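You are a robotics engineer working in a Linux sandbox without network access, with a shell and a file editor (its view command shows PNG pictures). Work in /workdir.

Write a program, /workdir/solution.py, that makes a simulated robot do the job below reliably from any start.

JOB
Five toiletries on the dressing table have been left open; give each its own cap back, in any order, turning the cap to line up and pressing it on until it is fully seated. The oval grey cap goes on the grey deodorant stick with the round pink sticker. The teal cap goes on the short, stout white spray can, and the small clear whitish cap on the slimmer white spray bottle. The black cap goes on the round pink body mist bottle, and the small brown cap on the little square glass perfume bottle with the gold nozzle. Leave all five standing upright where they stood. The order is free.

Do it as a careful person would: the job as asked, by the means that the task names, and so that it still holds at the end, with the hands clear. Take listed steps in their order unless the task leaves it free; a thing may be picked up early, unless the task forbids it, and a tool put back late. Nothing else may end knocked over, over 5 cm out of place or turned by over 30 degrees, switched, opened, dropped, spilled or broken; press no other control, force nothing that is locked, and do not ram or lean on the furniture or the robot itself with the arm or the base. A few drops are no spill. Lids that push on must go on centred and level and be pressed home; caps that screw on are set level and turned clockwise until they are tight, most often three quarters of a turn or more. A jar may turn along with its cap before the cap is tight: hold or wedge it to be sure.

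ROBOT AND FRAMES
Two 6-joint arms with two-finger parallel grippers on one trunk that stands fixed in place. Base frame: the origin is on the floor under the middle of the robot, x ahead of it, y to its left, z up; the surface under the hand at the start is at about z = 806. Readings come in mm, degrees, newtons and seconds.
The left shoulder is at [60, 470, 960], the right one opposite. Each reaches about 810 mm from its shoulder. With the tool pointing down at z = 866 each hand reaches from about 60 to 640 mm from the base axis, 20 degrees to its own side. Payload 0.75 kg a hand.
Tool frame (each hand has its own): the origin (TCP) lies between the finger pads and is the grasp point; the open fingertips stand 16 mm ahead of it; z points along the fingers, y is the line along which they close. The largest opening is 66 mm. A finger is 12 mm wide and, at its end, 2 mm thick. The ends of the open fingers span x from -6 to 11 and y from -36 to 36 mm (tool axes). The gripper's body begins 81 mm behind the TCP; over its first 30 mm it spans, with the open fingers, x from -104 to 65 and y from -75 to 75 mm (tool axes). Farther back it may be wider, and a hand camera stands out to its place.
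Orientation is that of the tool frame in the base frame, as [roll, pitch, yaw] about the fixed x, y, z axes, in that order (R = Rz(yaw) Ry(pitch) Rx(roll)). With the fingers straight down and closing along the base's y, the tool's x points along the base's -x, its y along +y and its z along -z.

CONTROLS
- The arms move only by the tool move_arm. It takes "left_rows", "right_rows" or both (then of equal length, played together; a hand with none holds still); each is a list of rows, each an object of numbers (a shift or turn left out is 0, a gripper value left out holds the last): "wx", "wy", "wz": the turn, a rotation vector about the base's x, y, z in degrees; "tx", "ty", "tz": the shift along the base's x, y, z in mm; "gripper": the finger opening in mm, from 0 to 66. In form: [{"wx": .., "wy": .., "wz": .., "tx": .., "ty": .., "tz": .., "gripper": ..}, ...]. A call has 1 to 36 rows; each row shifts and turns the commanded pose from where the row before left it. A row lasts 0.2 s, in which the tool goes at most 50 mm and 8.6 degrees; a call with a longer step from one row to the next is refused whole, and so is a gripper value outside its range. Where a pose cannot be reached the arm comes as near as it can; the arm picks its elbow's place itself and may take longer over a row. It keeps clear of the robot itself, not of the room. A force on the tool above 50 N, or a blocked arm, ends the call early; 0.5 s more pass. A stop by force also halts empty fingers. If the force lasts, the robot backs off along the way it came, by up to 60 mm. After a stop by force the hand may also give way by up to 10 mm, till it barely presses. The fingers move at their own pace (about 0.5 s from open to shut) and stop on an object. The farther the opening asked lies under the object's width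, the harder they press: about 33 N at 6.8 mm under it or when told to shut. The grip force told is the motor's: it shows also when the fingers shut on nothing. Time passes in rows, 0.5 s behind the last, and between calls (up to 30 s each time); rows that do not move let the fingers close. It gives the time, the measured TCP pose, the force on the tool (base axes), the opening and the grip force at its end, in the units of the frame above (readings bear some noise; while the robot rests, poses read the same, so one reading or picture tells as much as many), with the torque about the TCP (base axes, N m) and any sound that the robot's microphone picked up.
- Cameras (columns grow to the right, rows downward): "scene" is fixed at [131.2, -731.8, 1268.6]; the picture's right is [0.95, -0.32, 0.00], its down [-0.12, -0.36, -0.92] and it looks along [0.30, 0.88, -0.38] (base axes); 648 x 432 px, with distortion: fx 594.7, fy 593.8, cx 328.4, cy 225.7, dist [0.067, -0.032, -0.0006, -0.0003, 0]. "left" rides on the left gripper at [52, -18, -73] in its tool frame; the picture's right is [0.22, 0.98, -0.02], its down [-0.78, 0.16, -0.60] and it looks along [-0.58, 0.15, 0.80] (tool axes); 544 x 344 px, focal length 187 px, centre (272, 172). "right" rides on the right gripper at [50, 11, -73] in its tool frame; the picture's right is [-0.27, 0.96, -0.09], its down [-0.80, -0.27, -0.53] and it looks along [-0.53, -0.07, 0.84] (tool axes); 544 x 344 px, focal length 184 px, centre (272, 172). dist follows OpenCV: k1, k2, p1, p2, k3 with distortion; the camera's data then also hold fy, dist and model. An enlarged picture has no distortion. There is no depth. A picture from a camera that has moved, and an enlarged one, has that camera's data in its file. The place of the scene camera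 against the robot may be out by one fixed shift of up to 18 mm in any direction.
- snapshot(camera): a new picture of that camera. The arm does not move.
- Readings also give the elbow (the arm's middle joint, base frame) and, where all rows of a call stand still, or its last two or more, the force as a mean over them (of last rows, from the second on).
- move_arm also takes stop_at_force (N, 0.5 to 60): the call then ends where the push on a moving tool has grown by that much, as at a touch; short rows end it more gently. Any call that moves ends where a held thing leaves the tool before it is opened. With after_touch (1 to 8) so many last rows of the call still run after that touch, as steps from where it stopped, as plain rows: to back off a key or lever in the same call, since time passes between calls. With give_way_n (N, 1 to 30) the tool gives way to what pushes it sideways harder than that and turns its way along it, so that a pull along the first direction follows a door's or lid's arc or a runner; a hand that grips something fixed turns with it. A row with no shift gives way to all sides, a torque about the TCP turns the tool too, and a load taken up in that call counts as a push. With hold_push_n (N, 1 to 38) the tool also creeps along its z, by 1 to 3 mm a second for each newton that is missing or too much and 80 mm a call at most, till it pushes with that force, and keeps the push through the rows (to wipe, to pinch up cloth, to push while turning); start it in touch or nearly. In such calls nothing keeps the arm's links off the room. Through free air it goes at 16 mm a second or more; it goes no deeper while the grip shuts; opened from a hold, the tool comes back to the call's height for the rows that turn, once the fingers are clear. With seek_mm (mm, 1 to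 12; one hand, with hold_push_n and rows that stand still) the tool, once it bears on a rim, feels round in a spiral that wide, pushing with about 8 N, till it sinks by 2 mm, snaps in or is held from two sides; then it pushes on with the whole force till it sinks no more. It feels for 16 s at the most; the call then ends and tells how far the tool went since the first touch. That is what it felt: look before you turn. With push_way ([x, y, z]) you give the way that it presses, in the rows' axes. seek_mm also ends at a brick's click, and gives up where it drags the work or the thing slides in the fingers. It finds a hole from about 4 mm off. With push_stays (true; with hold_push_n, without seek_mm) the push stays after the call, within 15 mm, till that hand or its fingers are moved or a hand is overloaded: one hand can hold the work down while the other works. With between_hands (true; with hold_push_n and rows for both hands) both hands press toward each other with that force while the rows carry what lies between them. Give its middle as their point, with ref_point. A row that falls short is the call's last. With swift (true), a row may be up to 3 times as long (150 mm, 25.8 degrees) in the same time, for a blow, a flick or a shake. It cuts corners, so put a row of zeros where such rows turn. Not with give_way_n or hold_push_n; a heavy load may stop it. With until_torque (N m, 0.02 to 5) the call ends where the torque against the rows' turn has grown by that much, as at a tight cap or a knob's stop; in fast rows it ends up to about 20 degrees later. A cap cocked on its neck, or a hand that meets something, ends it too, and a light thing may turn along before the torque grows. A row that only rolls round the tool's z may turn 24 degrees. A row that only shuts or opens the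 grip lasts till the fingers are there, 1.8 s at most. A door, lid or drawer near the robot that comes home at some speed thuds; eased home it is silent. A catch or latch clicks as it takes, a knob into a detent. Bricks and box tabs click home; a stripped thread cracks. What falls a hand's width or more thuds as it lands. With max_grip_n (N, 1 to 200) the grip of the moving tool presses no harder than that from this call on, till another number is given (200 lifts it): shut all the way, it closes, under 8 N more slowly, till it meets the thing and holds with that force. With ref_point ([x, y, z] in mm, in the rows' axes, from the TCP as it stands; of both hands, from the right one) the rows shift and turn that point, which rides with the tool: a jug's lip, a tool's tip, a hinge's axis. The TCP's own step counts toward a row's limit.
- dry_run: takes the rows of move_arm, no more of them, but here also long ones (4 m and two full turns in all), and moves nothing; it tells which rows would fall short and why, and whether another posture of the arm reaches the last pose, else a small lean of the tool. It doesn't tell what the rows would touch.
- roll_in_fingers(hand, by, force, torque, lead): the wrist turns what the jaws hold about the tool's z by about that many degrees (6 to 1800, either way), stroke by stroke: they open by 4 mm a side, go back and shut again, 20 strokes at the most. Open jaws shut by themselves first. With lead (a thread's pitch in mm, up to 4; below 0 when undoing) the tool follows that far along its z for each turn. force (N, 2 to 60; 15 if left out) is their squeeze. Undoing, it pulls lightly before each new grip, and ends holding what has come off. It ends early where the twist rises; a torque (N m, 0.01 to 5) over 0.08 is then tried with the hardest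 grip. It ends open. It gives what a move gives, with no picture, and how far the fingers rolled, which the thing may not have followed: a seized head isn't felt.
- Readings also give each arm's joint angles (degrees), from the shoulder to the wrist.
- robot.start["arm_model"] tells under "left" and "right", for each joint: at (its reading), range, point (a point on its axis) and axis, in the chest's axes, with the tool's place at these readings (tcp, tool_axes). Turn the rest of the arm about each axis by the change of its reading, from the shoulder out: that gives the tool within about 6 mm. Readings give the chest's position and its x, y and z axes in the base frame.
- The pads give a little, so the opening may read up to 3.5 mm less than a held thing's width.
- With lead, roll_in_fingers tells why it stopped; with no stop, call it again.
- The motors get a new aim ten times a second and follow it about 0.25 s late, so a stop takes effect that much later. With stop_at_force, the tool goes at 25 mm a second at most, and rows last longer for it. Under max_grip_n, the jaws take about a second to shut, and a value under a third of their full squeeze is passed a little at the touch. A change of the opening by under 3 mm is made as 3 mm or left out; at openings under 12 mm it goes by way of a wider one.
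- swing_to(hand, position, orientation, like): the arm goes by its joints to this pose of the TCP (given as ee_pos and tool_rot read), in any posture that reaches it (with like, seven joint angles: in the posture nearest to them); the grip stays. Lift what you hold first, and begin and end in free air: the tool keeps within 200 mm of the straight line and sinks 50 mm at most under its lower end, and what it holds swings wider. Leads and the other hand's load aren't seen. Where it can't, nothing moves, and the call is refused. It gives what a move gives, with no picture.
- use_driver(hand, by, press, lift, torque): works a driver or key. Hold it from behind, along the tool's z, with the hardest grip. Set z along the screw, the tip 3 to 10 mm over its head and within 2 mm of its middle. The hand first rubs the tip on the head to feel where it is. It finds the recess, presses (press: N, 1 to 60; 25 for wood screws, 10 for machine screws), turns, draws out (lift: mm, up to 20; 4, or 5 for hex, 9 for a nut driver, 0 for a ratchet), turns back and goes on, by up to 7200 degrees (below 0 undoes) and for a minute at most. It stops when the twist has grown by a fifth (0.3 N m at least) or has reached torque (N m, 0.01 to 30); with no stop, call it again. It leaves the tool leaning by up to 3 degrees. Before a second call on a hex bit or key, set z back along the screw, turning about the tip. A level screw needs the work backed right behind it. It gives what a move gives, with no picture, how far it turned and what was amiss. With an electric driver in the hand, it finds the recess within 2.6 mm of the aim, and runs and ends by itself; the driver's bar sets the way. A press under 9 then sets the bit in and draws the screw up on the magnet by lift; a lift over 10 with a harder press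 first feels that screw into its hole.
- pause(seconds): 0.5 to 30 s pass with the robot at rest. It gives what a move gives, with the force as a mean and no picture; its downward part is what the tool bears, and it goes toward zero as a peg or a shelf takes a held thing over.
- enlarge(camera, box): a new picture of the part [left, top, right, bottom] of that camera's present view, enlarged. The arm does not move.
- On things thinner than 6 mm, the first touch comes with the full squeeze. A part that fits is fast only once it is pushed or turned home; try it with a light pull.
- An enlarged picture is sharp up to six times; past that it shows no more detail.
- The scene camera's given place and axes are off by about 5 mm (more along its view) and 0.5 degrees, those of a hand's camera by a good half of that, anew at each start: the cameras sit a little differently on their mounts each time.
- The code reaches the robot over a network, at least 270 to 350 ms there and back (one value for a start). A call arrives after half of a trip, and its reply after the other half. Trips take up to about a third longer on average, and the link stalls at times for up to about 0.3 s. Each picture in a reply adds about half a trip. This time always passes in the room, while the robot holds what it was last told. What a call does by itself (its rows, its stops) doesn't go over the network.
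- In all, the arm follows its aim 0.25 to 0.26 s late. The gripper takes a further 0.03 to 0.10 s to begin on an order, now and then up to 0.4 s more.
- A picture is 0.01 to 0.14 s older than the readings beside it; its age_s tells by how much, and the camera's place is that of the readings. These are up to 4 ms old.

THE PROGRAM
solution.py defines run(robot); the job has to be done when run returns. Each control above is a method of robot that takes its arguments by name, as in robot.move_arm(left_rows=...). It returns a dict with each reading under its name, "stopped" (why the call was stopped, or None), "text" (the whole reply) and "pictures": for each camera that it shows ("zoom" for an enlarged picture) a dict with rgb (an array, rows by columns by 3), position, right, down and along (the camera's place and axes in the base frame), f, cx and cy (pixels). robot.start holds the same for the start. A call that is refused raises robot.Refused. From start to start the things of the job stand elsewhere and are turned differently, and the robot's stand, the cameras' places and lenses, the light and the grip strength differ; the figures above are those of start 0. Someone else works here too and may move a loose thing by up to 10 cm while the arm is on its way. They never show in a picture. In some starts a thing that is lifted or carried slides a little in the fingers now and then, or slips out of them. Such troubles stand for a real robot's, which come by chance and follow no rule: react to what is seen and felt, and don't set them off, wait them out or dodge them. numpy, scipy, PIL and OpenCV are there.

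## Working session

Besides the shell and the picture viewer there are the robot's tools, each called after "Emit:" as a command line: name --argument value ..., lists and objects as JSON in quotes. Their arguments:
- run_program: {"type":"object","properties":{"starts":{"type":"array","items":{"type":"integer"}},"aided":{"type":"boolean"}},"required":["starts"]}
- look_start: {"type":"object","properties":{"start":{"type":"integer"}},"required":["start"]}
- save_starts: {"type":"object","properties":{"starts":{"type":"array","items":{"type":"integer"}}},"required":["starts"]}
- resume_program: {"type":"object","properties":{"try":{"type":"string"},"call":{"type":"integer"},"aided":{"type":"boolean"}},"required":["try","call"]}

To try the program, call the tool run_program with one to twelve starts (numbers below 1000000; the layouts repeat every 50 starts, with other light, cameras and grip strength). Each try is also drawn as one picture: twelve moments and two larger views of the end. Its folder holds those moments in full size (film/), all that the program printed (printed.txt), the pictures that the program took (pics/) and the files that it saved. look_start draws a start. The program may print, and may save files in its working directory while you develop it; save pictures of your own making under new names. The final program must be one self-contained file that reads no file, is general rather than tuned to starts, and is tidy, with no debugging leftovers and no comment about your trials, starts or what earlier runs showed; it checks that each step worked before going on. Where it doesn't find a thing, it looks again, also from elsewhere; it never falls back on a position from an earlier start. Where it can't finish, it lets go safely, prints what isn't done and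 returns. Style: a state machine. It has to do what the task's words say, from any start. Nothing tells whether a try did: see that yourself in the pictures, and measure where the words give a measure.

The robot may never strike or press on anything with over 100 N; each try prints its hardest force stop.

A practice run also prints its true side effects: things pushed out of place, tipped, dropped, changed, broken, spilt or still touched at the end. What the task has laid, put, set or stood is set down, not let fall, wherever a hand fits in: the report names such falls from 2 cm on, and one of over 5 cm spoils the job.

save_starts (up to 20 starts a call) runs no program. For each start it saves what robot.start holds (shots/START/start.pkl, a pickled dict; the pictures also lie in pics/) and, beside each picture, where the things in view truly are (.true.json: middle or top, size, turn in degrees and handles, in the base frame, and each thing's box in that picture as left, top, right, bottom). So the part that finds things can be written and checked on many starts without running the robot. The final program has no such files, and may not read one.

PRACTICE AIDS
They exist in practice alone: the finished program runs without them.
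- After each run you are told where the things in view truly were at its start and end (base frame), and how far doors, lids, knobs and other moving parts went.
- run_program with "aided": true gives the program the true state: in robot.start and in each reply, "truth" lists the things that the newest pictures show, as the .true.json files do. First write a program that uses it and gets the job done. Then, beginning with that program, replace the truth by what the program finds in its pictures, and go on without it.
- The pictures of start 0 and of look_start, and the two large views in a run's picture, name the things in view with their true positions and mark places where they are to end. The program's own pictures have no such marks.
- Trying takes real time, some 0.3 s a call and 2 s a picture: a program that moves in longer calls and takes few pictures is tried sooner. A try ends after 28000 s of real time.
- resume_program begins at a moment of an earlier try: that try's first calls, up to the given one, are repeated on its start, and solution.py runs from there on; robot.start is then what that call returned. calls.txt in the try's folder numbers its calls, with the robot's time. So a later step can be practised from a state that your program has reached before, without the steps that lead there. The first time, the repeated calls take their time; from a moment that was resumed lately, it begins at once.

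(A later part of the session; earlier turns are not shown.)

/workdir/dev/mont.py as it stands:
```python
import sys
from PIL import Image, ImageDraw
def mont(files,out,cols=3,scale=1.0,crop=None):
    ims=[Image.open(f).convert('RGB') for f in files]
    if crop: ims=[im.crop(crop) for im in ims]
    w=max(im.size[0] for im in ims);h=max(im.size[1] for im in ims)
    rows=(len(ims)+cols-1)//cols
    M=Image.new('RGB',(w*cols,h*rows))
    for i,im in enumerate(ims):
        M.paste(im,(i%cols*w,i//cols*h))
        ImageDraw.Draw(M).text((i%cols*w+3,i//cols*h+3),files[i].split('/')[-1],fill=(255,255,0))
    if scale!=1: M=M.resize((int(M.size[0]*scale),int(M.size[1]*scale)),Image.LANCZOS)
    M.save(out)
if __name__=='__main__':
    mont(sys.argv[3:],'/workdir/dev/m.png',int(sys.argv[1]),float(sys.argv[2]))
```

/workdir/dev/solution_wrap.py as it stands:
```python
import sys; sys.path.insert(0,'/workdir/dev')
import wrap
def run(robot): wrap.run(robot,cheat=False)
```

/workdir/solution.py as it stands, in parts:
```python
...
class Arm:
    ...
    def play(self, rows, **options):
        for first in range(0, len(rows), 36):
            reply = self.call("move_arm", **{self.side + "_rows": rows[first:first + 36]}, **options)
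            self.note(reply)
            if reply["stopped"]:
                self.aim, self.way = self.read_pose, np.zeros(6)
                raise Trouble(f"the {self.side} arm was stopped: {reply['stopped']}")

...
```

View /workdir/runs/033_start7004/film.png

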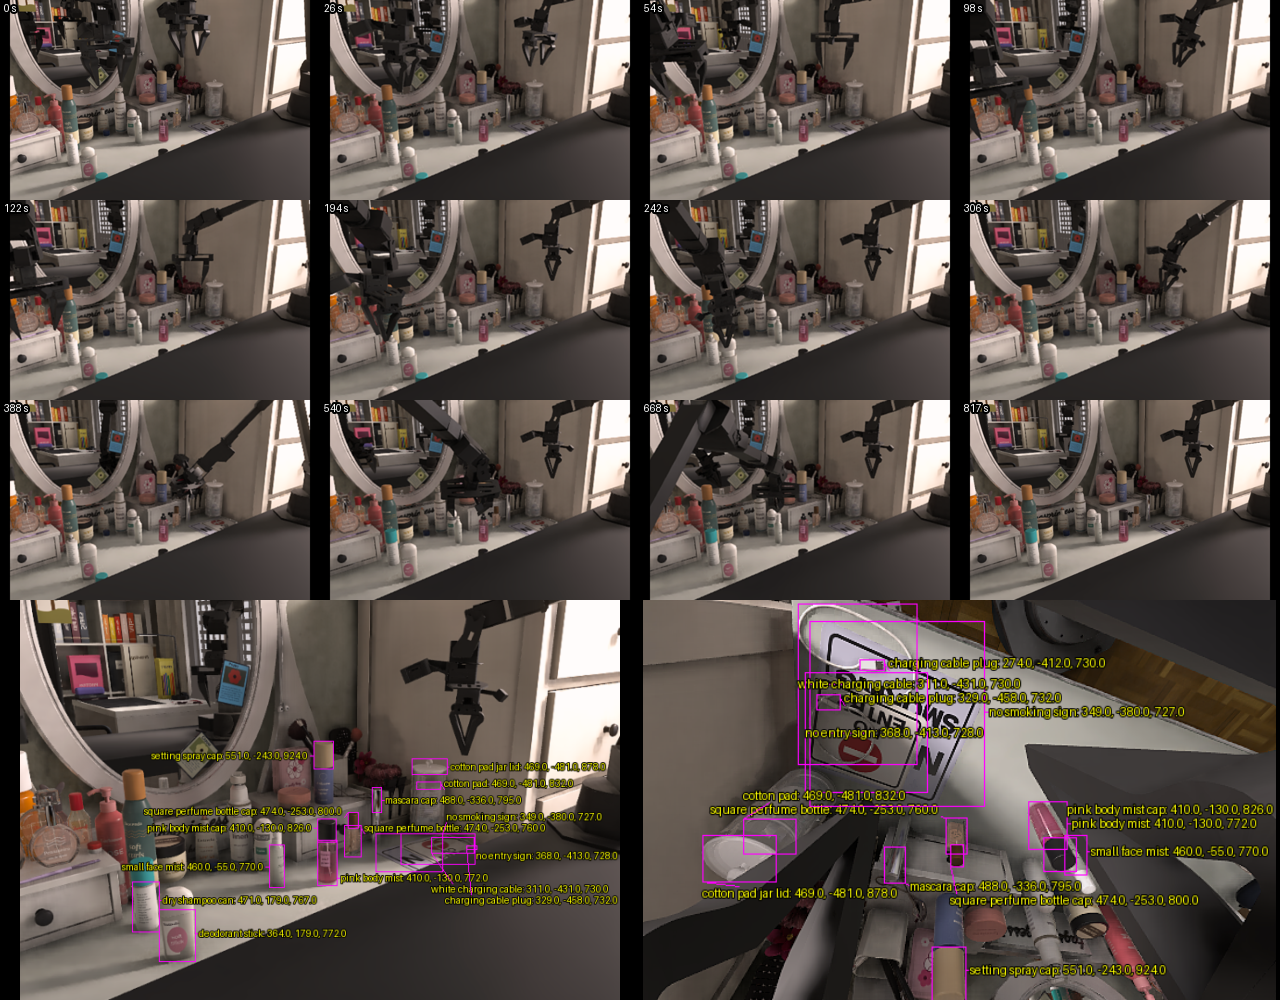

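Emit:
run_program --starts '[35,36,37,38,39,40,41,42,43,44]'

```text
start 35: the program ran to its end; ended at 905 s after 511 calls; force stops 0; side effects: none; picture: runs/034_start35/film.png
truly, at the start (base frame, mm): deodorant stick middle [398.0, 325.0, 738.0], turned -164.0 degrees; dry shampoo can middle [503.0, 191.0, 733.0], turned 111.0 degrees; small face mist middle [477.0, 70.0, 738.0], turned 159.0 degrees; pink body mist middle [462.0, -69.0, 740.0], turned -81.0 degrees; square perfume bottle middle [424.0, -197.0, 728.0], turned -76.0 degrees; round perfume bottle cap middle [633.0, 244.0, 886.0], turned -92.0 degrees; pink body mist spray button middle [462.0, -69.0, 793.0], slid to -0.0 (shut 0.0, open 4.0); dry shampoo can spray button middle [503.0, 191.0, 778.0], slid to -0.0 (shut 0.0, open 4.0); square perfume bottle spray button middle [424.0, -197.0, 768.0], slid to -0.0 (shut 0.0, open 4.0); tall perfume bottle cap middle [668.0, 353.0, 910.0], turned -79.0 degrees; drop-shaped perfume bottle spray button middle [651.0, 300.0, 867.0], slid to -0.0 (shut 0.0, open 4.0); drop-shaped perfume bottle cap middle [651.0, 300.0, 868.0], turned -90.0 degrees; travel atomiser cap middle [639.0, 348.0, 858.0], turned -86.0 degrees; peach perfume bottle spray button middle [672.0, 251.0, 876.0], slid to -0.0 (shut 0.0, open 4.0); green mousse can cap middle [637.0, 126.0, 878.0], turned -106.0 degrees; lilac liner brush middle [595.0, 265.0, 789.0], turned -172.0 degrees
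truly, at the end (base frame, mm): deodorant stick middle [399.0, 325.0, 738.0], turned -164.0 degrees; dry shampoo can middle [504.0, 191.0, 733.0], turned 111.0 degrees; small face mist middle [477.0, 70.0, 738.0], turned 159.0 degrees; pink body mist middle [461.0, -69.0, 740.0], turned -81.0 degrees; square perfume bottle middle [429.0, -194.0, 728.0], turned -76.0 degrees; deodorant stick cap middle [399.0, 325.0, 773.0], turned -163.0 degrees; square perfume bottle cap middle [429.0, -194.0, 766.0], turned -63.0 degrees; charging cable plug middle [379.0, -413.0, 700.0], turned 107.0 degrees; white charging cable middle [414.0, -430.0, 699.0]; no smoking sign middle [448.0, -379.0, 697.0], turned -93.0 degrees; speaker power button middle [507.0, 437.0, 733.0], slid to -0.0 (shut 0.0, open 1.0); speaker play button middle [509.0, 412.0, 733.0], slid to -0.0 (shut 0.0, open 1.0); charging cable plug middle [433.0, -454.0, 701.0], turned -101.0 degrees; no entry sign middle [468.0, -410.0, 698.0], turned -95.0 degrees; portable radio speaker middle [530.0, 427.0, 714.0], turned -84.0 degrees; mascara cap middle [578.0, -332.0, 759.0], turned -138.0 degrees
truly, parts that move: pink body mist spray button slides from 0 (shut) to 4 (open) mm: -0 at the start, -0 to -0 on the way, -0 at the end; dry shampoo can spray button slides from 0 (shut) to 4 (open) mm: -0 at the start, -0 to -0 on the way, -0 at the end; square perfume bottle spray button slides from 0 (shut) to 4 (open) mm: -0 at the start, -0 to -0 on the way, -0 at the end; drop-shaped perfume bottle spray button slides from 0 (shut) to 4 (open) mm: -0 at the start, -0 to -0 on the way, -0 at the end; peach perfume bottle spray button slides from 0 (shut) to 4 (open) mm: -0 at the start, -0 to -0 on the way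, -0 at the end; small face mist spray button slides from 0 (shut) to 4 (open) mm: -0 at the start, -0 to -0 on the way, -0 at the end; curler handle turns from 0 (shut) to 15 (open) degrees: -0 at the start, -0 to -0 on the way, -0 at the end; deodorant spray button slides from 0 (shut) to 3 (open) mm: -0 at the start, -0 to -0 on the way, -0 at the end
5 of 5 caps have snapped home.

start 36: the program ran to its end; ended at 802 s after 439 calls; force stops 0; side effects: none; picture: runs/034_start36/film.png
truly, at the start (base frame, mm): deodorant stick middle [444.0, 107.0, 861.0], turned 39.0 degrees; dry shampoo can middle [510.0, 141.0, 856.0], turned 101.0 degrees; small face mist middle [544.0, -18.0, 858.0], turned -89.0 degrees; pink body mist middle [523.0, -241.0, 860.0], turned -124.0 degrees; square perfume bottle middle [529.0, -173.0, 849.0], turned 174.0 degrees; dry shampoo can cap middle [354.0, 122.0, 829.0], turned -27.0 degrees; dry shampoo can spray button middle [510.0, 141.0, 909.0], slid to -0.0 (shut 0.0, open 4.0); deodorant stick cap middle [339.0, 233.0, 828.0], turned -87.0 degrees; small face mist cap middle [347.0, 8.0, 826.0], turned -100.0 degrees; square perfume bottle cap middle [353.0, -182.0, 826.0], turned -47.0 degrees; pink body mist cap middle [362.0, -78.0, 828.0], turned -139.0 degrees; pink body mist spray button middle [523.0, -241.0, 919.0], slid to -0.0 (shut 0.0, open 4.0); square perfume bottle spray button middle [529.0, -173.0, 896.0], slid to -0.0 (shut 0.0, open 4.0); small face mist spray button middle [544.0, -18.0, 915.0], slid to -0.0 (shut 0.0, open 4.0); green mousse can cap middle [632.0, 114.0, 1028.0], turned -121.0 degrees; lilac liner brush middle [586.0, 283.0, 920.0], turned -171.0 degrees
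truly, at the end (base frame, mm): deodorant stick middle [444.0, 106.0, 861.0], turned 38.0 degrees; dry shampoo can middle [513.0, 140.0, 856.0], turned 101.0 degrees; small face mist middle [544.0, -18.0, 858.0], turned -89.0 degrees; pink body mist middle [523.0, -241.0, 860.0], turned -124.0 degrees; square perfume bottle middle [531.0, -174.0, 849.0], turned 174.0 degrees; speaker play button middle [481.0, 452.0, 855.0], slid to -0.0 (shut 0.0, open 2.0); speaker power button middle [477.0, 482.0, 855.0], slid to -0.0 (shut 0.0, open 2.0); pink body mist cap middle [523.0, -241.0, 918.0], turned -134.0 degrees; portable radio speaker middle [505.0, 471.0, 832.0], turned -83.0 degrees; charging cable plug middle [355.0, -516.0, 815.0], turned 107.0 degrees; no smoking sign middle [435.0, -474.0, 812.0], turned -92.0 degrees; square perfume bottle cap middle [531.0, -174.0, 895.0], turned -40.0 degrees; white charging cable middle [397.0, -530.0, 815.0]; mascara cap middle [586.0, -414.0, 885.0], turned -137.0 degrees; lilac liner brush middle [586.0, 283.0, 920.0], turned -171.0 degrees; no entry sign middle [460.0, -509.0, 813.0], turned -94.0 degrees
truly, parts that move: dry shampoo can spray button slides from 0 (shut) to 4 (open) mm: -0 at the start, -0 to -0 on the way, -0 at the end; pink body mist spray button slides from 0 (shut) to 4 (open) mm: -0 at the start, -0 to -0 on the way, -0 at the end; square perfume bottle spray button slides from 0 (shut) to 4 (open) mm: -0 at the start, -0 to -0 on the way, -0 at the end; small face mist spray button slides from 0 (shut) to 4 (open) mm: -0 at the start, -0 to -0 on the way, -0 at the end; drop-shaped perfume bottle spray button slides from 0 (shut) to 4 (open) mm: -0 at the start, -0 to -0 on the way, -0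 at the end; speaker play button slides from 0 (shut) to 2 (open) mm: -0 at the start, -0 to -0 on the way, -0 at the end; speaker power button slides from 0 (shut) to 2 (open) mm: -0 at the start, -0 to -0 on the way, -0 at the end; curler handle turns from 0 (shut) to 15 (open) degrees: -0 at the start, -0 to -0 on the way, -0 at the end
5 of 5 caps have snapped home.

start 37: the program ran to its end; ended at 801 s after 429 calls; force stops 0; side effects: none; picture: runs/034_start37/film.png
truly, at the start (base frame, mm): deodorant stick middle [447.0, 167.0, 878.0], turned 91.0 degrees; dry shampoo can middle [516.0, 9.0, 873.0], turned 60.0 degrees; small face mist middle [425.0, 32.0, 876.0], turned -151.0 degrees; pink body mist middle [428.0, -102.0, 878.0], turned 167.0 degrees; square perfume bottle middle [386.0, -319.0, 865.0], turned -128.0 degrees; pink body mist spray button middle [428.0, -102.0, 938.0], slid to -0.0 (shut 0.0, open 4.0); pink body mist cap middle [360.0, -103.0, 845.0], turned -40.0 degrees; square perfume bottle cap middle [353.0, -204.0, 842.0], turned -49.0 degrees; square perfume bottle spray button middle [386.0, -319.0, 913.0], slid to -0.0 (shut 0.0, open 4.0); small face mist spray button middle [425.0, 32.0, 934.0], slid to -0.0 (shut 0.0, open 4.0); small face mist cap middle [352.0, 1.0, 843.0], turned -71.0 degrees; dry shampoo can spray button middle [516.0, 9.0, 929.0], slid to -0.0 (shut 0.0, open 4.0); roll-on cap middle [605.0, -144.0, 916.0], turned -104.0 degrees; dry shampoo can cap middle [347.0, 104.0, 846.0], turned -112.0 degrees; speaker power button middle [475.0, 441.0, 872.0], slid to -0.0 (shut 0.0, open 2.0); roll-on deodorant middle [605.0, -144.0, 877.0], turned -104.0 degrees
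truly, at the end (base frame, mm): deodorant stick middle [448.0, 166.0, 878.0], turned 91.0 degrees; dry shampoo can middle [516.0, 9.0, 873.0], turned 60.0 degrees; small face mist middle [424.0, 32.0, 876.0], turned -151.0 degrees; pink body mist middle [429.0, -101.0, 878.0], turned 167.0 degrees; square perfume bottle middle [388.0, -318.0, 865.0], turned -128.0 degrees; square perfume bottle cap middle [388.0, -318.0, 911.0], turned -71.0 degrees; speaker power button middle [475.0, 441.0, 872.0], slid to -0.0 (shut 0.0, open 2.0); speaker play button middle [479.0, 412.0, 872.0], slid to -0.0 (shut 0.0, open 2.0); pink body mist cap middle [429.0, -101.0, 937.0], turned -24.0 degrees; portable radio speaker middle [502.0, 429.0, 849.0], turned -83.0 degrees; charging cable plug middle [348.0, -520.0, 832.0], turned 107.0 degrees; no smoking sign middle [425.0, -480.0, 828.0], turned -92.0 degrees; white charging cable middle [398.0, -520.0, 832.0]; deodorant stick cap middle [448.0, 166.0, 921.0], turned -87.0 degrees; mascara cap middle [571.0, -424.0, 908.0], turned -137.0 degrees; no entry sign middle [449.0, -515.0, 829.0], turned -94.0 degrees
truly, parts that move: pink body mist spray button slides from 0 (shut) to 4 (open) mm: -0 at the start, -0 to -0 on the way, -0 at the end; square perfume bottle spray button slides from 0 (shut) to 4 (open) mm: -0 at the start, -0 to -0 on the way, -0 at the end; small face mist spray button slides from 0 (shut) to 4 (open) mm: -0 at the start, -0 to -0 on the way, -0 at the end; dry shampoo can spray button slides from 0 (shut) to 4 (open) mm: -0 at the start, -0 to -0 on the way, -0 at the end; speaker power button slides from 0 (shut) to 2 (open) mm: -0 at the start, -0 to -0 on the way, -0 at the end; speaker play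 button slides from 0 (shut) to 2 (open) mm: -0 at the start, -0 to -0 on the way, -0 at the end; drop-shaped perfume bottle spray button slides from 0 (shut) to 4 (open) mm: -0 at the start, -0 to -0 on the way, -0 at the end; curler handle turns from 0 (shut) to 15 (open) degrees: -0 at the start, -0 to -0 on the way, -0 at the end
5 of 5 caps have snapped home.

start 38: the program ran to its end; ended at 836 s after 445 calls; force stops 0; side effects: none; picture: runs/034_start38/film.png
truly, at the start (base frame, mm): deodorant stick middle [415.0, 296.0, 768.0], turned -119.0 degrees; dry shampoo can middle [404.0, 187.0, 764.0], turned 73.0 degrees; small face mist middle [416.0, 20.0, 767.0], turned -83.0 degrees; pink body mist middle [439.0, -37.0, 769.0], turned -179.0 degrees; square perfume bottle middle [348.0, -154.0, 757.0], turned -91.0 degrees; pink body mist spray button middle [439.0, -37.0, 822.0], slid to -0.0 (shut 0.0, open 4.0); small face mist spray button middle [416.0, 20.0, 818.0], slid to -0.0 (shut 0.0, open 4.0); square perfume bottle spray button middle [348.0, -154.0, 798.0], slid to -0.0 (shut 0.0, open 4.0); pink body mist cap middle [330.0, -32.0, 740.0], turned -87.0 degrees; square perfume bottle cap middle [313.0, -118.0, 737.0], turned -111.0 degrees; deodorant spray button middle [569.0, -26.0, 891.0], slid to -0.0 (shut 0.0, open 3.0); roll-on cap middle [537.0, -76.0, 803.0], turned -72.0 degrees; small face mist cap middle [312.0, 58.0, 738.0], turned -106.0 degrees; powder jar lid middle [578.0, -162.0, 844.0], turned -121.0 degrees; roll-on deodorant middle [537.0, -76.0, 768.0], turned -72.0 degrees; round perfume bottle cap middle [566.0, 276.0, 921.0], turned -92.0 degrees
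truly, at the end (base frame, mm): deodorant stick middle [415.0, 296.0, 768.0], turned -119.0 degrees; dry shampoo can middle [404.0, 187.0, 764.0], turned 73.0 degrees; small face mist middle [416.0, 20.0, 767.0], turned -83.0 degrees; pink body mist middle [439.0, -37.0, 769.0], turned -179.0 degrees; square perfume bottle middle [350.0, -151.0, 757.0], turned -91.0 degrees; deodorant stick cap middle [415.0, 296.0, 805.0], turned -118.0 degrees; square perfume bottle cap middle [350.0, -151.0, 797.0], turned -19.0 degrees; charging cable plug middle [307.0, -404.0, 728.0], turned 106.0 degrees; white charging cable middle [344.0, -414.0, 728.0]; no smoking sign middle [378.0, -369.0, 725.0], turned -93.0 degrees; mascara cap middle [512.0, -319.0, 798.0], turned -138.0 degrees; no entry sign middle [399.0, -400.0, 726.0], turned -95.0 degrees; charging cable plug middle [363.0, -446.0, 729.0], turned -101.0 degrees; cotton pad jar lid middle [502.0, -462.0, 874.0], turned -88.0 degrees; portable radio speaker middle [458.0, 464.0, 743.0], turned -84.0 degrees; travel atomiser cap middle [571.0, 384.0, 892.0], turned -85.0 degrees
truly, parts that move: pink body mist spray button slides from 0 (shut) to 4 (open) mm: -0 at the start, -0 to -0 on the way, -0 at the end; small face mist spray button slides from 0 (shut) to 4 (open) mm: -0 at the start, -0 to -0 on the way, -0 at the end; square perfume bottle spray button slides from 0 (shut) to 4 (open) mm: -0 at the start, -0 to -0 on the way, -0 at the end; deodorant spray button slides from 0 (shut) to 3 (open) mm: -0 at the start, -0 to -0 on the way, -0 at the end; dry shampoo can spray button slides from 0 (shut) to 4 (open) mm: -0 at the start, -0 to -0 on the way, -0 at the end; drop-shaped perfume bottle spray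 button slides from 0 (shut) to 4 (open) mm: -0 at the start, -0 to -0 on the way, -0 at the end; peach perfume bottle spray button slides from 0 (shut) to 4 (open) mm: -0 at the start, -0 to -0 on the way, -0 at the end; curler handle turns from 0 (shut) to 15 (open) degrees: -0 at the start, -0 to -0 on the way, -0 at the end
5 of 5 caps have snapped home.

start 39: the program ran to its end; ended at 1338 s after 697 calls; force stops 0; side effects: none; picture: runs/034_start39/film.png
truly, at the start (base frame, mm): deodorant stick middle [521.0, 305.0, 752.0], turned -26.0 degrees; dry shampoo can middle [553.0, 92.0, 747.0], turned 93.0 degrees; small face mist middle [507.0, -15.0, 749.0], turned 100.0 degrees; pink body mist middle [467.0, -123.0, 751.0], turned -82.0 degrees; square perfume bottle middle [527.0, -158.0, 742.0], turned 48.0 degrees; pink body mist spray button middle [467.0, -123.0, 801.0], slid to -0.0 (shut 0.0, open 4.0); square perfume bottle cap middle [353.0, -161.0, 722.0], turned -133.0 degrees; pink body mist cap middle [354.0, -59.0, 723.0], turned -99.0 degrees; dry shampoo can cap middle [388.0, 129.0, 725.0], turned -116.0 degrees; small face mist spray button middle [507.0, -15.0, 797.0], slid to -0.0 (shut 0.0, open 4.0); square perfume bottle spray button middle [527.0, -158.0, 784.0], slid to -0.0 (shut 0.0, open 4.0); small face mist cap middle [358.0, 44.0, 722.0], turned -125.0 degrees; deodorant stick cap middle [379.0, 222.0, 724.0], turned -93.0 degrees; green mousse can cap middle [616.0, 92.0, 898.0], turned -106.0 degrees; dry shampoo can spray button middle [553.0, 92.0, 795.0], slid to -0.0 (shut 0.0, open 4.0); setting spray cap middle [598.0, -272.0, 913.0], turned -136.0 degrees
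truly, at the end (base frame, mm): deodorant stick middle [521.0, 305.0, 752.0], turned -26.0 degrees; dry shampoo can middle [556.0, 86.0, 747.0], turned 93.0 degrees; small face mist middle [507.0, -14.0, 749.0], turned 100.0 degrees; pink body mist middle [467.0, -123.0, 751.0], turned -82.0 degrees; square perfume bottle middle [528.0, -157.0, 742.0], turned 48.0 degrees; charging cable plug middle [320.0, -424.0, 712.0], turned 102.0 degrees; no smoking sign middle [393.0, -396.0, 709.0], turned -98.0 degrees; white charging cable middle [354.0, -444.0, 712.0]; mascara cap middle [528.0, -359.0, 780.0], turned -143.0 degrees; charging cable plug middle [371.0, -470.0, 714.0], turned -106.0 degrees; no entry sign middle [410.0, -428.0, 711.0], turned -100.0 degrees; deodorant stick cap middle [521.0, 305.0, 789.0], turned -26.0 degrees; cotton pad jar lid middle [505.0, -498.0, 855.0], turned -93.0 degrees; pink body mist cap middle [467.0, -123.0, 800.0], turned -80.0 degrees; speaker power button middle [523.0, 423.0, 746.0], slid to -0.0 (shut 0.0, open 1.0); speaker play button middle [523.0, 397.0, 746.0], slid to -0.0 (shut 0.0, open 1.0)
truly, parts that move: pink body mist spray button slides from 0 (shut) to 4 (open) mm: -0 at the start, -0 to -0 on the way, -0 at the end; small face mist spray button slides from 0 (shut) to 4 (open) mm: -0 at the start, -0 to -0 on the way, -0 at the end; square perfume bottle spray button slides from 0 (shut) to 4 (open) mm: -0 at the start, -0 to -0 on the way, -0 at the end; dry shampoo can spray button slides from 0 (shut) to 4 (open) mm: -0 at the start, -0 to -0 on the way, -0 at the end; curler handle turns from 0 (shut) to 15 (open) degrees: -0 at the start, -0 to -0 on the way, -0 at the end; drop-shaped perfume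 bottle spray button slides from 0 (shut) to 4 (open) mm: -0 at the start, -0 to -0 on the way, -0 at the end; peach perfume bottle spray button slides from 0 (shut) to 4 (open) mm: -0 at the start, -0 to -0 on the way, -0 at the end; speaker play button slides from 0 (shut) to 1 (open) mm: -0 at the start, -0 to -0 on the way, -0 at the end
Trouble: the teal cap has not snapped home.
Trouble: the teal cap is not found.
Trouble: the teal cap is not found.
Trouble: the teal cap is not found.
Trouble: the teal cap is not found.
Trouble: the teal cap is not found.
4 of 5 caps have snapped home.
Not done: the teal cap is not seated on the spray can.

start 40: the program ran to its end; ended at 791 s after 445 calls; force stops 0; side effects: none; picture: runs/034_start40/film.png
truly, at the start (base frame, mm): deodorant stick middle [446.0, 320.0, 858.0], turned 177.0 degrees; dry shampoo can middle [513.0, 182.0, 852.0], turned -140.0 degrees; small face mist middle [568.0, 57.0, 855.0], turned 169.0 degrees; pink body mist middle [447.0, -210.0, 857.0], turned 172.0 degrees; square perfume bottle middle [507.0, -204.0, 847.0], turned -51.0 degrees; pink body mist spray button middle [447.0, -210.0, 916.0], slid to -0.0 (shut 0.0, open 4.0); dry shampoo can spray button middle [513.0, 182.0, 906.0], slid to -0.0 (shut 0.0, open 4.0); pink body mist cap middle [361.0, -73.0, 825.0], turned -103.0 degrees; deodorant stick cap middle [372.0, 245.0, 825.0], turned -94.0 degrees; square perfume bottle cap middle [361.0, -172.0, 823.0], turned -77.0 degrees; dry shampoo can cap middle [362.0, 145.0, 826.0], turned -143.0 degrees; square perfume bottle spray button middle [507.0, -204.0, 895.0], slid to -0.0 (shut 0.0, open 4.0); small face mist cap middle [374.0, 42.0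, 823.0], turned -110.0 degrees; small face mist spray button middle [568.0, 57.0, 912.0], slid to -0.0 (shut 0.0, open 4.0); lilac liner brush middle [619.0, 287.0, 916.0], turned -175.0 degrees; round perfume bottle cap middle [657.0, 263.0, 1034.0], turned -89.0 degrees
truly, at the end (base frame, mm): deodorant stick middle [446.0, 320.0, 858.0], turned 177.0 degrees; dry shampoo can middle [513.0, 181.0, 852.0], turned -140.0 degrees; small face mist middle [568.0, 57.0, 855.0], turned 168.0 degrees; pink body mist middle [447.0, -210.0, 857.0], turned 172.0 degrees; square perfume bottle middle [509.0, -204.0, 847.0], turned -51.0 degrees; deodorant stick cap middle [446.0, 320.0, 901.0], turned -3.0 degrees; pink body mist cap middle [447.0, -210.0, 915.0], turned -122.0 degrees; charging cable plug middle [333.0, -484.0, 812.0], turned 107.0 degrees; square perfume bottle cap middle [509.0, -204.0, 893.0], turned -73.0 degrees; no smoking sign middle [415.0, -447.0, 808.0], turned -96.0 degrees; speaker play button middle [528.0, 462.0, 851.0], slid to -0.0 (shut 0.0, open 2.0); white charging cable middle [374.0, -509.0, 812.0]; no entry sign middle [437.0, -484.0, 810.0], turned -98.0 degrees; mascara cap middle [568.0, -400.0, 881.0], turned -141.0 degrees; charging cable plug middle [393.0, -534.0, 814.0], turned -103.0 degrees; portable radio speaker middle [552.0, 478.0, 828.0], turned -87.0 degrees
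truly, parts that move: pink body mist spray button slides from 0 (shut) to 4 (open) mm: -0 at the start, -0 to -0 on the way, -0 at the end; dry shampoo can spray button slides from 0 (shut) to 4 (open) mm: -0 at the start, -0 to -0 on the way, -0 at the end; square perfume bottle spray button slides from 0 (shut) to 4 (open) mm: -0 at the start, -0 to -0 on the way, -0 at the end; small face mist spray button slides from 0 (shut) to 4 (open) mm: -0 at the start, -0 to -0 on the way, -0 at the end; deodorant spray button slides from 0 (shut) to 3 (open) mm: -0 at the start, -0 to -0 on the way, -0 at the end; drop-shaped perfume bottle spray button slides from 0 (shut) to 4 (open) mm: -0 at the start, -0 to -0 on the way, -0 at the end; curler handle turns from 0 (shut) to 15 (open) degrees: -0 at the start, -0 to -0 on the way, -0 at the end; speaker play button slides from 0 (shut) to 2 (open) mm: -0 at the start, -0 to -0 on the way, -0 at the end
5 of 5 caps have snapped home.

start 41: the program ran to its end; ended at 850 s after 453 calls; force stops 0; side effects: none; picture: runs/034_start41/film.png
truly, at the start (base frame, mm): deodorant stick middle [458.0, 353.0, 755.0], turned -155.0 degrees; dry shampoo can middle [540.0, 54.0, 750.0], turned -2.0 degrees; small face mist middle [447.0, 173.0, 752.0], turned 72.0 degrees; pink body mist middle [481.0, -71.0, 754.0], turned 57.0 degrees; square perfume bottle middle [435.0, -225.0, 744.0], turned 116.0 degrees; travel atomiser cap middle [650.0, 346.0, 881.0], turned -91.0 degrees; tall perfume bottle cap middle [679.0, 349.0, 937.0], turned -85.0 degrees; round perfume bottle cap middle [633.0, 240.0, 911.0], turned -98.0 degrees; drop-shaped perfume bottle spray button middle [657.0, 296.0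, 891.0], slid to -0.0 (shut 0.0, open 4.0); drop-shaped perfume bottle cap middle [657.0, 296.0, 891.0], turned -96.0 degrees; travel atomiser middle [650.0, 346.0, 839.0], turned -91.0 degrees; lilac liner brush middle [596.0, 265.0, 806.0], turned -178.0 degrees; tall perfume bottle middle [679.0, 349.0, 867.0], turned -85.0 degrees; peach perfume bottle spray button middle [673.0, 244.0, 900.0], slid to -0.0 (shut 0.0, open 4.0); drop-shaped perfume bottle middle [657.0, 296.0, 843.0], turned -96.0 degrees; round perfume bottle middle [633.0, 240.0, 852.0], turned -98.0 degrees
truly, at the end (base frame, mm): deodorant stick middle [460.0, 353.0, 755.0], turned -155.0 degrees; dry shampoo can middle [539.0, 55.0, 750.0], turned -2.0 degrees; small face mist middle [448.0, 172.0, 752.0], turned 72.0 degrees; pink body mist middle [479.0, -71.0, 754.0], turned 57.0 degrees; square perfume bottle middle [436.0, -224.0, 744.0], turned 116.0 degrees; deodorant stick cap middle [460.0, 353.0, 792.0], turned 25.0 degrees; square perfume bottle cap middle [436.0, -224.0, 786.0], turned 6.0 degrees; charging cable plug middle [307.0, -407.0, 714.0], turned 100.0 degrees; white charging cable middle [349.0, -417.0, 714.0]; no smoking sign middle [381.0, -379.0, 710.0], turned -99.0 degrees; charging cable plug middle [358.0, -455.0, 715.0], turned -106.0 degrees; mascara cap middle [519.0, -344.0, 777.0], turned -144.0 degrees; no entry sign middle [399.0, -413.0, 712.0], turned -101.0 degrees; cotton pad jar lid middle [494.0, -485.0, 859.0], turned -94.0 degrees; cotton pad middle [494.0, -485.0, 814.0]; speaker play button middle [523.0, 424.0, 748.0], slid to -0.0 (shut 0.0, open 1.0)
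truly, parts that move: drop-shaped perfume bottle spray button slides from 0 (shut) to 4 (open) mm: -0 at the start, -0 to -0 on the way, -0 at the end; peach perfume bottle spray button slides from 0 (shut) to 4 (open) mm: -0 at the start, -0 to -0 on the way, -0 at the end; small face mist spray button slides from 0 (shut) to 4 (open) mm: -0 at the start, -0 to -0 on the way, -0 at the end; pink body mist spray button slides from 0 (shut) to 4 (open) mm: -0 at the start, -0 to -0 on the way, -0 at the end; square perfume bottle spray button slides from 0 (shut) to 4 (open) mm: -0 at the start, -0 to -0 on the way, -0 at the end; speaker play button slides from 0 (shut) to 1 (open) mm: -0 at the start, -0 to -0 on the way, -0 at the end; dry shampoo can spray button slides from 0 (shut) to 4 (open) mm: -0 at the start, -0 to -0 on the way, -0 at the end; curler handle turns from 0 (shut) to 15 (open) degrees: -0 at the start, -0 to -0 on the way, -0 at the end
5 of 5 caps have snapped home.

start 42: the program ran to its end; ended at 782 s after 441 calls; force stops 0; side effects: none; picture: runs/034_start42/film.png
truly, at the start (base frame, mm): deodorant stick middle [503.0, 377.0, 897.0], turned 40.0 degrees; dry shampoo can middle [471.0, 239.0, 891.0], turned 101.0 degrees; small face mist middle [530.0, 8.0, 895.0], turned 113.0 degrees; pink body mist middle [457.0, -196.0, 898.0], turned 174.0 degrees; square perfume bottle middle [490.0, -124.0, 885.0], turned 73.0 degrees; pink body mist spray button middle [457.0, -196.0, 961.0], slid to -0.0 (shut 0.0, open 4.0); square perfume bottle cap middle [351.0, -135.0, 861.0], turned -68.0 degrees; dry shampoo can spray button middle [471.0, 239.0, 948.0], slid to -0.0 (shut 0.0, open 4.0); pink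 body mist cap middle [368.0, -18.0, 863.0], turned -113.0 degrees; square perfume bottle spray button middle [490.0, -124.0, 936.0], slid to -0.0 (shut 0.0, open 4.0); dry shampoo can cap middle [385.0, 178.0, 864.0], turned -100.0 degrees; small face mist spray button middle [530.0, 8.0, 956.0], slid to -0.0 (shut 0.0, open 4.0); small face mist cap middle [385.0, 71.0, 861.0], turned -84.0 degrees; deodorant stick cap middle [401.0, 292.0, 863.0], turned -105.0 degrees; roll-on cap middle [605.0, -103.0, 934.0], turned -89.0 degrees; green mousse can cap middle [664.0, 144.0, 1073.0], turned -123.0 degrees
truly, at the end (base frame, mm): deodorant stick middle [504.0, 377.0, 897.0], turned 40.0 degrees; dry shampoo can middle [471.0, 239.0, 891.0], turned 101.0 degrees; small face mist middle [530.0, 8.0, 895.0], turned 113.0 degrees; pink body mist middle [457.0, -196.0, 898.0], turned 174.0 degrees; square perfume bottle middle [490.0, -124.0, 885.0], turned 73.0 degrees; pink body mist cap middle [457.0, -196.0, 960.0], turned -124.0 degrees; deodorant stick cap middle [504.0, 377.0, 941.0], turned 41.0 degrees; charging cable plug middle [305.0, -440.0, 849.0], turned 101.0 degrees; no smoking sign middle [389.0, -409.0, 845.0], turned -100.0 degrees; white charging cable middle [344.0, -463.0, 849.0]; dry shampoo can cap middle [471.0, 239.0, 949.0], turned -98.0 degrees; dry shampoo can spray button middle [471.0, 239.0, 948.0], slid to -0.0 (shut 0.0, open 4.0); no entry sign middle [408.0, -447.0, 847.0], turned -102.0 degrees; charging cable plug middle [362.0, -494.0, 851.0], turned -107.0 degrees; mascara cap middle [543.0, -372.0, 921.0], turned -145.0 degrees; cotton pad jar lid middle [513.0, -529.0, 1020.0], turned -95.0 degrees
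truly, parts that move: pink body mist spray button slides from 0 (shut) to 4 (open) mm: -0 at the start, -0 to -0 on the way, -0 at the end; dry shampoo can spray button slides from 0 (shut) to 4 (open) mm: -0 at the start, -0 to -0 on the way, -0 at the end; square perfume bottle spray button slides from 0 (shut) to 4 (open) mm: -0 at the start, -0 to -0 on the way, -0 at the end; small face mist spray button slides from 0 (shut) to 4 (open) mm: -0 at the start, -0 to -0 on the way, -0 at the end; curler handle turns from 0 (shut) to 15 (open) degrees: -0 at the start, -0 to -0 on the way, -0 at the end; speaker play button slides from 0 (shut) to 2 (open) mm: -0 at the start, -0 to -0 on the way, -0 at the end; speaker power button slides from 0 (shut) to 2 (open) mm: -0 at the start, -0 to -0 on the way, -0 at the end; left small drawer slides from 0 (shut) to 148 (open) mm: 0 at the start, 0 to 0 on the way, 0 at the end
5 of 5 caps have snapped home.

start 43: the program ran to its end; ended at 757 s after 402 calls; force stops 0; side effects: none; picture: runs/034_start43/film.png
truly, at the start (base frame, mm): deodorant stick middle [302.0, 324.0, 781.0], turned -163.0 degrees; dry shampoo can middle [463.0, 231.0, 777.0], turned 152.0 degrees; small face mist middle [308.0, -18.0, 781.0], turned 59.0 degrees; pink body mist middle [407.0, 46.0, 783.0], turned 53.0 degrees; square perfume bottle middle [366.0, -253.0, 770.0], turned 175.0 degrees; small face mist spray button middle [308.0, -18.0, 834.0], slid to -0.0 (shut 0.0, open 4.0); round perfume bottle cap middle [554.0, 231.0, 937.0], turned -93.0 degrees; dry shampoo can spray button middle [463.0, 231.0, 826.0], slid to -0.0 (shut 0.0, open 4.0); drop-shaped perfume bottle spray button middle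 [572.0, 289.0, 917.0], slid to -0.0 (shut 0.0, open 4.0); drop-shaped perfume bottle cap middle [572.0, 289.0, 917.0], turned -91.0 degrees; green mousse can cap middle [551.0, 108.0, 934.0], turned -86.0 degrees; pink body mist spray button middle [407.0, 46.0, 838.0], slid to -0.0 (shut 0.0, open 4.0); lilac liner brush middle [515.0, 253.0, 835.0], turned -173.0 degrees; travel atomiser cap middle [561.0, 338.0, 907.0], turned -86.0 degrees; round perfume bottle middle [554.0, 231.0, 880.0], turned -93.0 degrees; peach perfume bottle spray button middle [593.0, 238.0, 926.0], slid to -0.0 (shut 0.0, open 4.0)
truly, at the end (base frame, mm): deodorant stick middle [302.0, 324.0, 781.0], turned -163.0 degrees; dry shampoo can middle [466.0, 230.0, 777.0], turned 154.0 degrees; small face mist middle [308.0, -18.0, 781.0], turned 59.0 degrees; pink body mist middle [405.0, 44.0, 783.0], turned 53.0 degrees; square perfume bottle middle [368.0, -252.0, 770.0], turned 175.0 degrees; deodorant stick cap middle [302.0, 324.0, 819.0], turned -163.0 degrees; square perfume bottle cap middle [368.0, -252.0, 810.0], turned -152.0 degrees; speaker play button middle [428.0, 404.0, 776.0], slid to -0.0 (shut 0.0, open 1.0); charging cable plug middle [287.0, -440.0, 740.0], turned 108.0 degrees; mascara cap middle [492.0, -358.0, 803.0], turned -139.0 degrees; no smoking sign middle [358.0, -405.0, 737.0], turned -94.0 degrees; white charging cable middle [330.0, -456.0, 740.0]; no entry sign middle [379.0, -437.0, 738.0], turned -96.0 degrees; setting spray cap middle [556.0, -264.0, 952.0], turned -131.0 degrees; portable radio speaker middle [450.0, 419.0, 755.0], turned -85.0 degrees; cotton pad jar lid middle [479.0, -500.0, 889.0], turned -89.0 degrees
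truly, parts that move: small face mist spray button slides from 0 (shut) to 4 (open) mm: -0 at the start, -0 to -0 on the way, -0 at the end; dry shampoo can spray button slides from 0 (shut) to 4 (open) mm: -0 at the start, -0 to -0 on the way, -0 at the end; drop-shaped perfume bottle spray button slides from 0 (shut) to 4 (open) mm: -0 at the start, -0 to -0 on the way, -0 at the end; pink body mist spray button slides from 0 (shut) to 4 (open) mm: -0 at the start, -0 to -0 on the way, -0 at the end; peach perfume bottle spray button slides from 0 (shut) to 4 (open) mm: -0 at the start, -0 to -0 on the way, -0 at the end; square perfume bottle spray button slides from 0 (shut) to 4 (open) mm: -0 at the start, -0 to -0 on the way, -0 at the end; curler handle turns from 0 (shut) to 15 (open) degrees: -0 at the start, -0 to -0 on the way, -0 at the end; deodorant spray button slides from 0 (shut) to 3 (open) mm: -0 at the start, -0 to -0 on the way, -0 at the end
5 of 5 caps have snapped home.

start 44: the program ran to its end; ended at 802 s after 444 calls; force stops 0; side effects: none; picture: runs/034_start44/film.png
truly, at the start (base frame, mm): deodorant stick middle [419.0, 136.0, 881.0], turned -101.0 degrees; dry shampoo can middle [424.0, 58.0, 877.0], turned -11.0 degrees; small face mist middle [489.0, -136.0, 878.0], turned -25.0 degrees; pink body mist middle [471.0, -286.0, 880.0], turned -76.0 degrees; square perfume bottle middle [405.0, -190.0, 868.0], turned -58.0 degrees; square perfume bottle spray button middle [405.0, -190.0, 916.0], slid to -0.0 (shut 0.0, open 4.0); dry shampoo can spray button middle [424.0, 58.0, 933.0], slid to -0.0 (shut 0.0, open 4.0); dry shampoo can cap middle [318.0, 88.0, 849.0], turned -66.0 degrees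; pink body mist cap middle [308.0, -104.0, 847.0], turned -90.0 degrees; small face mist spray button middle [489.0, -136.0, 936.0], slid to -0.0 (shut 0.0, open 4.0); square perfume bottle cap middle [297.0, -213.0, 846.0], turned -75.0 degrees; pink body mist spray button middle [471.0, -286.0, 940.0], slid to -0.0 (shut 0.0, open 4.0); small face mist cap middle [304.0, 1.0, 846.0], turned -111.0 degrees; deodorant stick cap middle [317.0, 199.0, 848.0], turned -93.0 degrees; roll-on cap middle [551.0, -192.0, 918.0], turned -150.0 degrees; roll-on deodorant middle [551.0, -192.0, 879.0], turned -150.0 degrees
truly, at the end (base frame, mm): deodorant stick middle [419.0, 136.0, 881.0], turned -101.0 degrees; dry shampoo can middle [423.0, 57.0, 877.0], turned -11.0 degrees; small face mist middle [489.0, -136.0, 878.0], turned -25.0 degrees; pink body mist middle [471.0, -286.0, 880.0], turned -76.0 degrees; square perfume bottle middle [406.0, -188.0, 868.0], turned -58.0 degrees; pink body mist cap middle [471.0, -286.0, 939.0], turned -94.0 degrees; square perfume bottle cap middle [406.0, -188.0, 915.0], turned -91.0 degrees; speaker power button middle [476.0, 425.0, 875.0], slid to -0.0 (shut 0.0, open 2.0); speaker play button middle [476.0, 396.0, 875.0], slid to -0.0 (shut 0.0, open 2.0); mascara cap middle [490.0, -449.0, 911.0], turned -143.0 degrees; setting spray cap middle [562.0, -352.0, 1066.0], turned -167.0 degrees; no smoking sign middle [339.0, -491.0, 831.0], turned -98.0 degrees; setting spray middle [562.0, -352.0, 998.0], turned -167.0 degrees; charging cable plug middle [259.0, -524.0, 835.0], turned 105.0 degrees; portable radio speaker middle [501.0, 411.0, 851.0], turned -89.0 degrees; small face mist cap middle [489.0, -136.0, 932.0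], turned -145.0 degrees
truly, parts that move: square perfume bottle spray button slides from 0 (shut) to 4 (open) mm: -0 at the start, -0 to -0 on the way, -0 at the end; dry shampoo can spray button slides from 0 (shut) to 4 (open) mm: -0 at the start, -0 to -0 on the way, -0 at the end; small face mist spray button slides from 0 (shut) to 4 (open) mm: -0 at the start, -0 to -0 on the way, -0 at the end; pink body mist spray button slides from 0 (shut) to 4 (open) mm: -0 at the start, -0 to -0 on the way, -0 at the end; speaker play button slides from 0 (shut) to 2 (open) mm: -0 at the start, -0 to -0 on the way, -0 at the end; drop-shaped perfume bottle spray button slides from 0 (shut) to 4 (open) mm: -0 at the start, -0 to -0 on the way, -0 at the end; deodorant spray button slides from 0 (shut) to 3 (open) mm: -0 at the start, -0 to -0 on the way, -0 at the end; speaker power button slides from 0 (shut) to 2 (open) mm: -0 at the start, -0 to -0 on the way, -0 at the end
5 of 5 caps have snapped home.
```

```bash
cd /workdir; ls runs/034_start39 runs/034_start39/film; ls runs/034_start39/pics | grep png | tr '\n' ' ' | cut -c1-1500
```

```text
runs/034_start39:
calls.txt
film
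film.png
pics
printed.txt
solution.py

runs/034_start39/film:
00_0s.png
01_40s.png
02_85s.png
03_123s.png
04_223s.png
05_308s.png
06_476s.png
07_661s.png
08_861s.png
09_1011s.png
10_1184s.png
11_1338s.png
000_left.png 000_right.png 000_scene.png 002_left.png 005_right.png 007_left.png 010_left.png 012_left.png 015_left.png 017_left.png 020_left.png 022_left.png 025_left.png 027_right.png 030_right.png 032_right.png 035_right.png 037_right.png 040_right.png 042_right.png 045_right.png 048_left.png 050_left.png 053_left.png 055_left.png 058_left.png 060_left.png 063_left.png 065_left.png 068_left.png 070_right.png 073_right.png 075_right.png 078_right.png 080_right.png 083_right.png 085_right.png 088_right.png 090_right.png 094_zoom.png 097_zoom.png 099_zoom.png 102_zoom.png 104_zoom.png 106_zoom.png 110_zoom.png 112_zoom.png 114_zoom.png 117_zoom.png 120_zoom.png 122_zoom.png 125_zoom.png 132_zoom.png 154_zoom.png 168_zoom.png 170_zoom.png 173_zoom.png 175_zoom.png 177_zoom.png 180_zoom.png 182_zoom.png 185_zoom.png 187_zoom.png 189_zoom.png 192_zoom.png 201_zoom.png 212_zoom.png 223_zoom.png 234_zoom.png 256_zoom.png 274_left.png 277_left.png 279_left.png 281_left.png 283_left.png 285_left.png 287_left.png 289_left.png 291_left.png 294_right.png 296_right.png 298_right.png 300_right.png 302_right.png 304_right.png 306_right.png 308_right.png 311_right.png 315_zoom.png 317_zoom.png 319_zoom.png 321_zoom.png 323_zoom.png 326_zoom.png 329_zoom.png 331_zoom.png 333_zoom.png 335_zoom.png 340_zoom.png 346_zoom.png 348_zoom.png 350_zoom.png 358_zoom.png 376_zoom.png 394_zoom.png 396_zoom.png 398_zoom.png 400_zoom.png 402_zoom.png 404_zoom.png 407_zoom.png 410_zoom.png 412_zoom.png 41
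```

View /workdir/runs/034_start39/film.png

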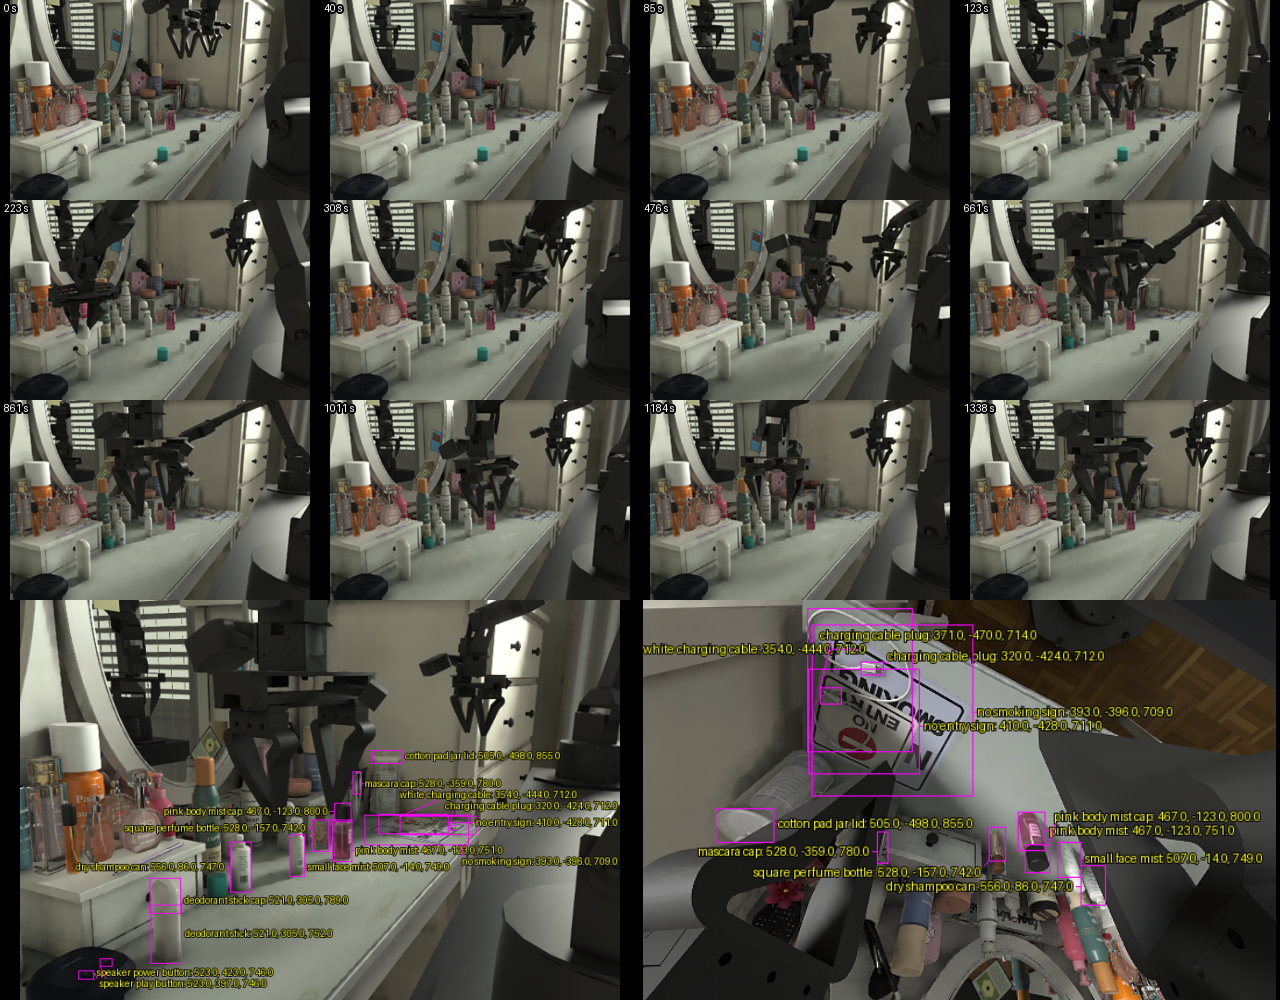

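```bash
cd /workdir; sed -n '232,274p' runs/034_start39/calls.txt | tr '\n' ';' | sed 's/ move_arm//g'; python3 dev/mont.py 3 0.7 runs/034_start39/pics/{223,234,256}_zoom.png; cp dev/solution_wrap.py solution.py
```

```text
232 435.3 s;233 437.0 s;234 439.0 s;235 440.5 s;236 445.3 s;237 447.9 s;238 448.3 s snapshot;239 450.9 s;240 451.2 s snapshot;241 453.6 s;242 454.0 s snapshot;243 457.0 s;244 457.3 s snapshot;245 459.8 s;246 460.1 s snapshot;247 462.9 s;248 463.2 s snapshot;249 466.4 s;250 466.8 s snapshot;251 470.0 s;252 470.3 s snapshot;253 473.5 s;254 473.9 s snapshot;255 476.3 s;256 476.6 s snapshot;257 479.2 s;258 479.6 s snapshot;259 482.0 s;260 482.3 s snapshot;261 485.5 s;262 485.9 s snapshot;263 488.3 s;264 488.6 s snapshot;265 491.4 s;266 491.8 s snapshot;267 495.0 s;268 495.3 s snapshot;269 498.5 s;270 498.9 s snapshot;271 502.1 s;272 502.4 s snapshot;273 534.6 s;274 537.9 s;
```

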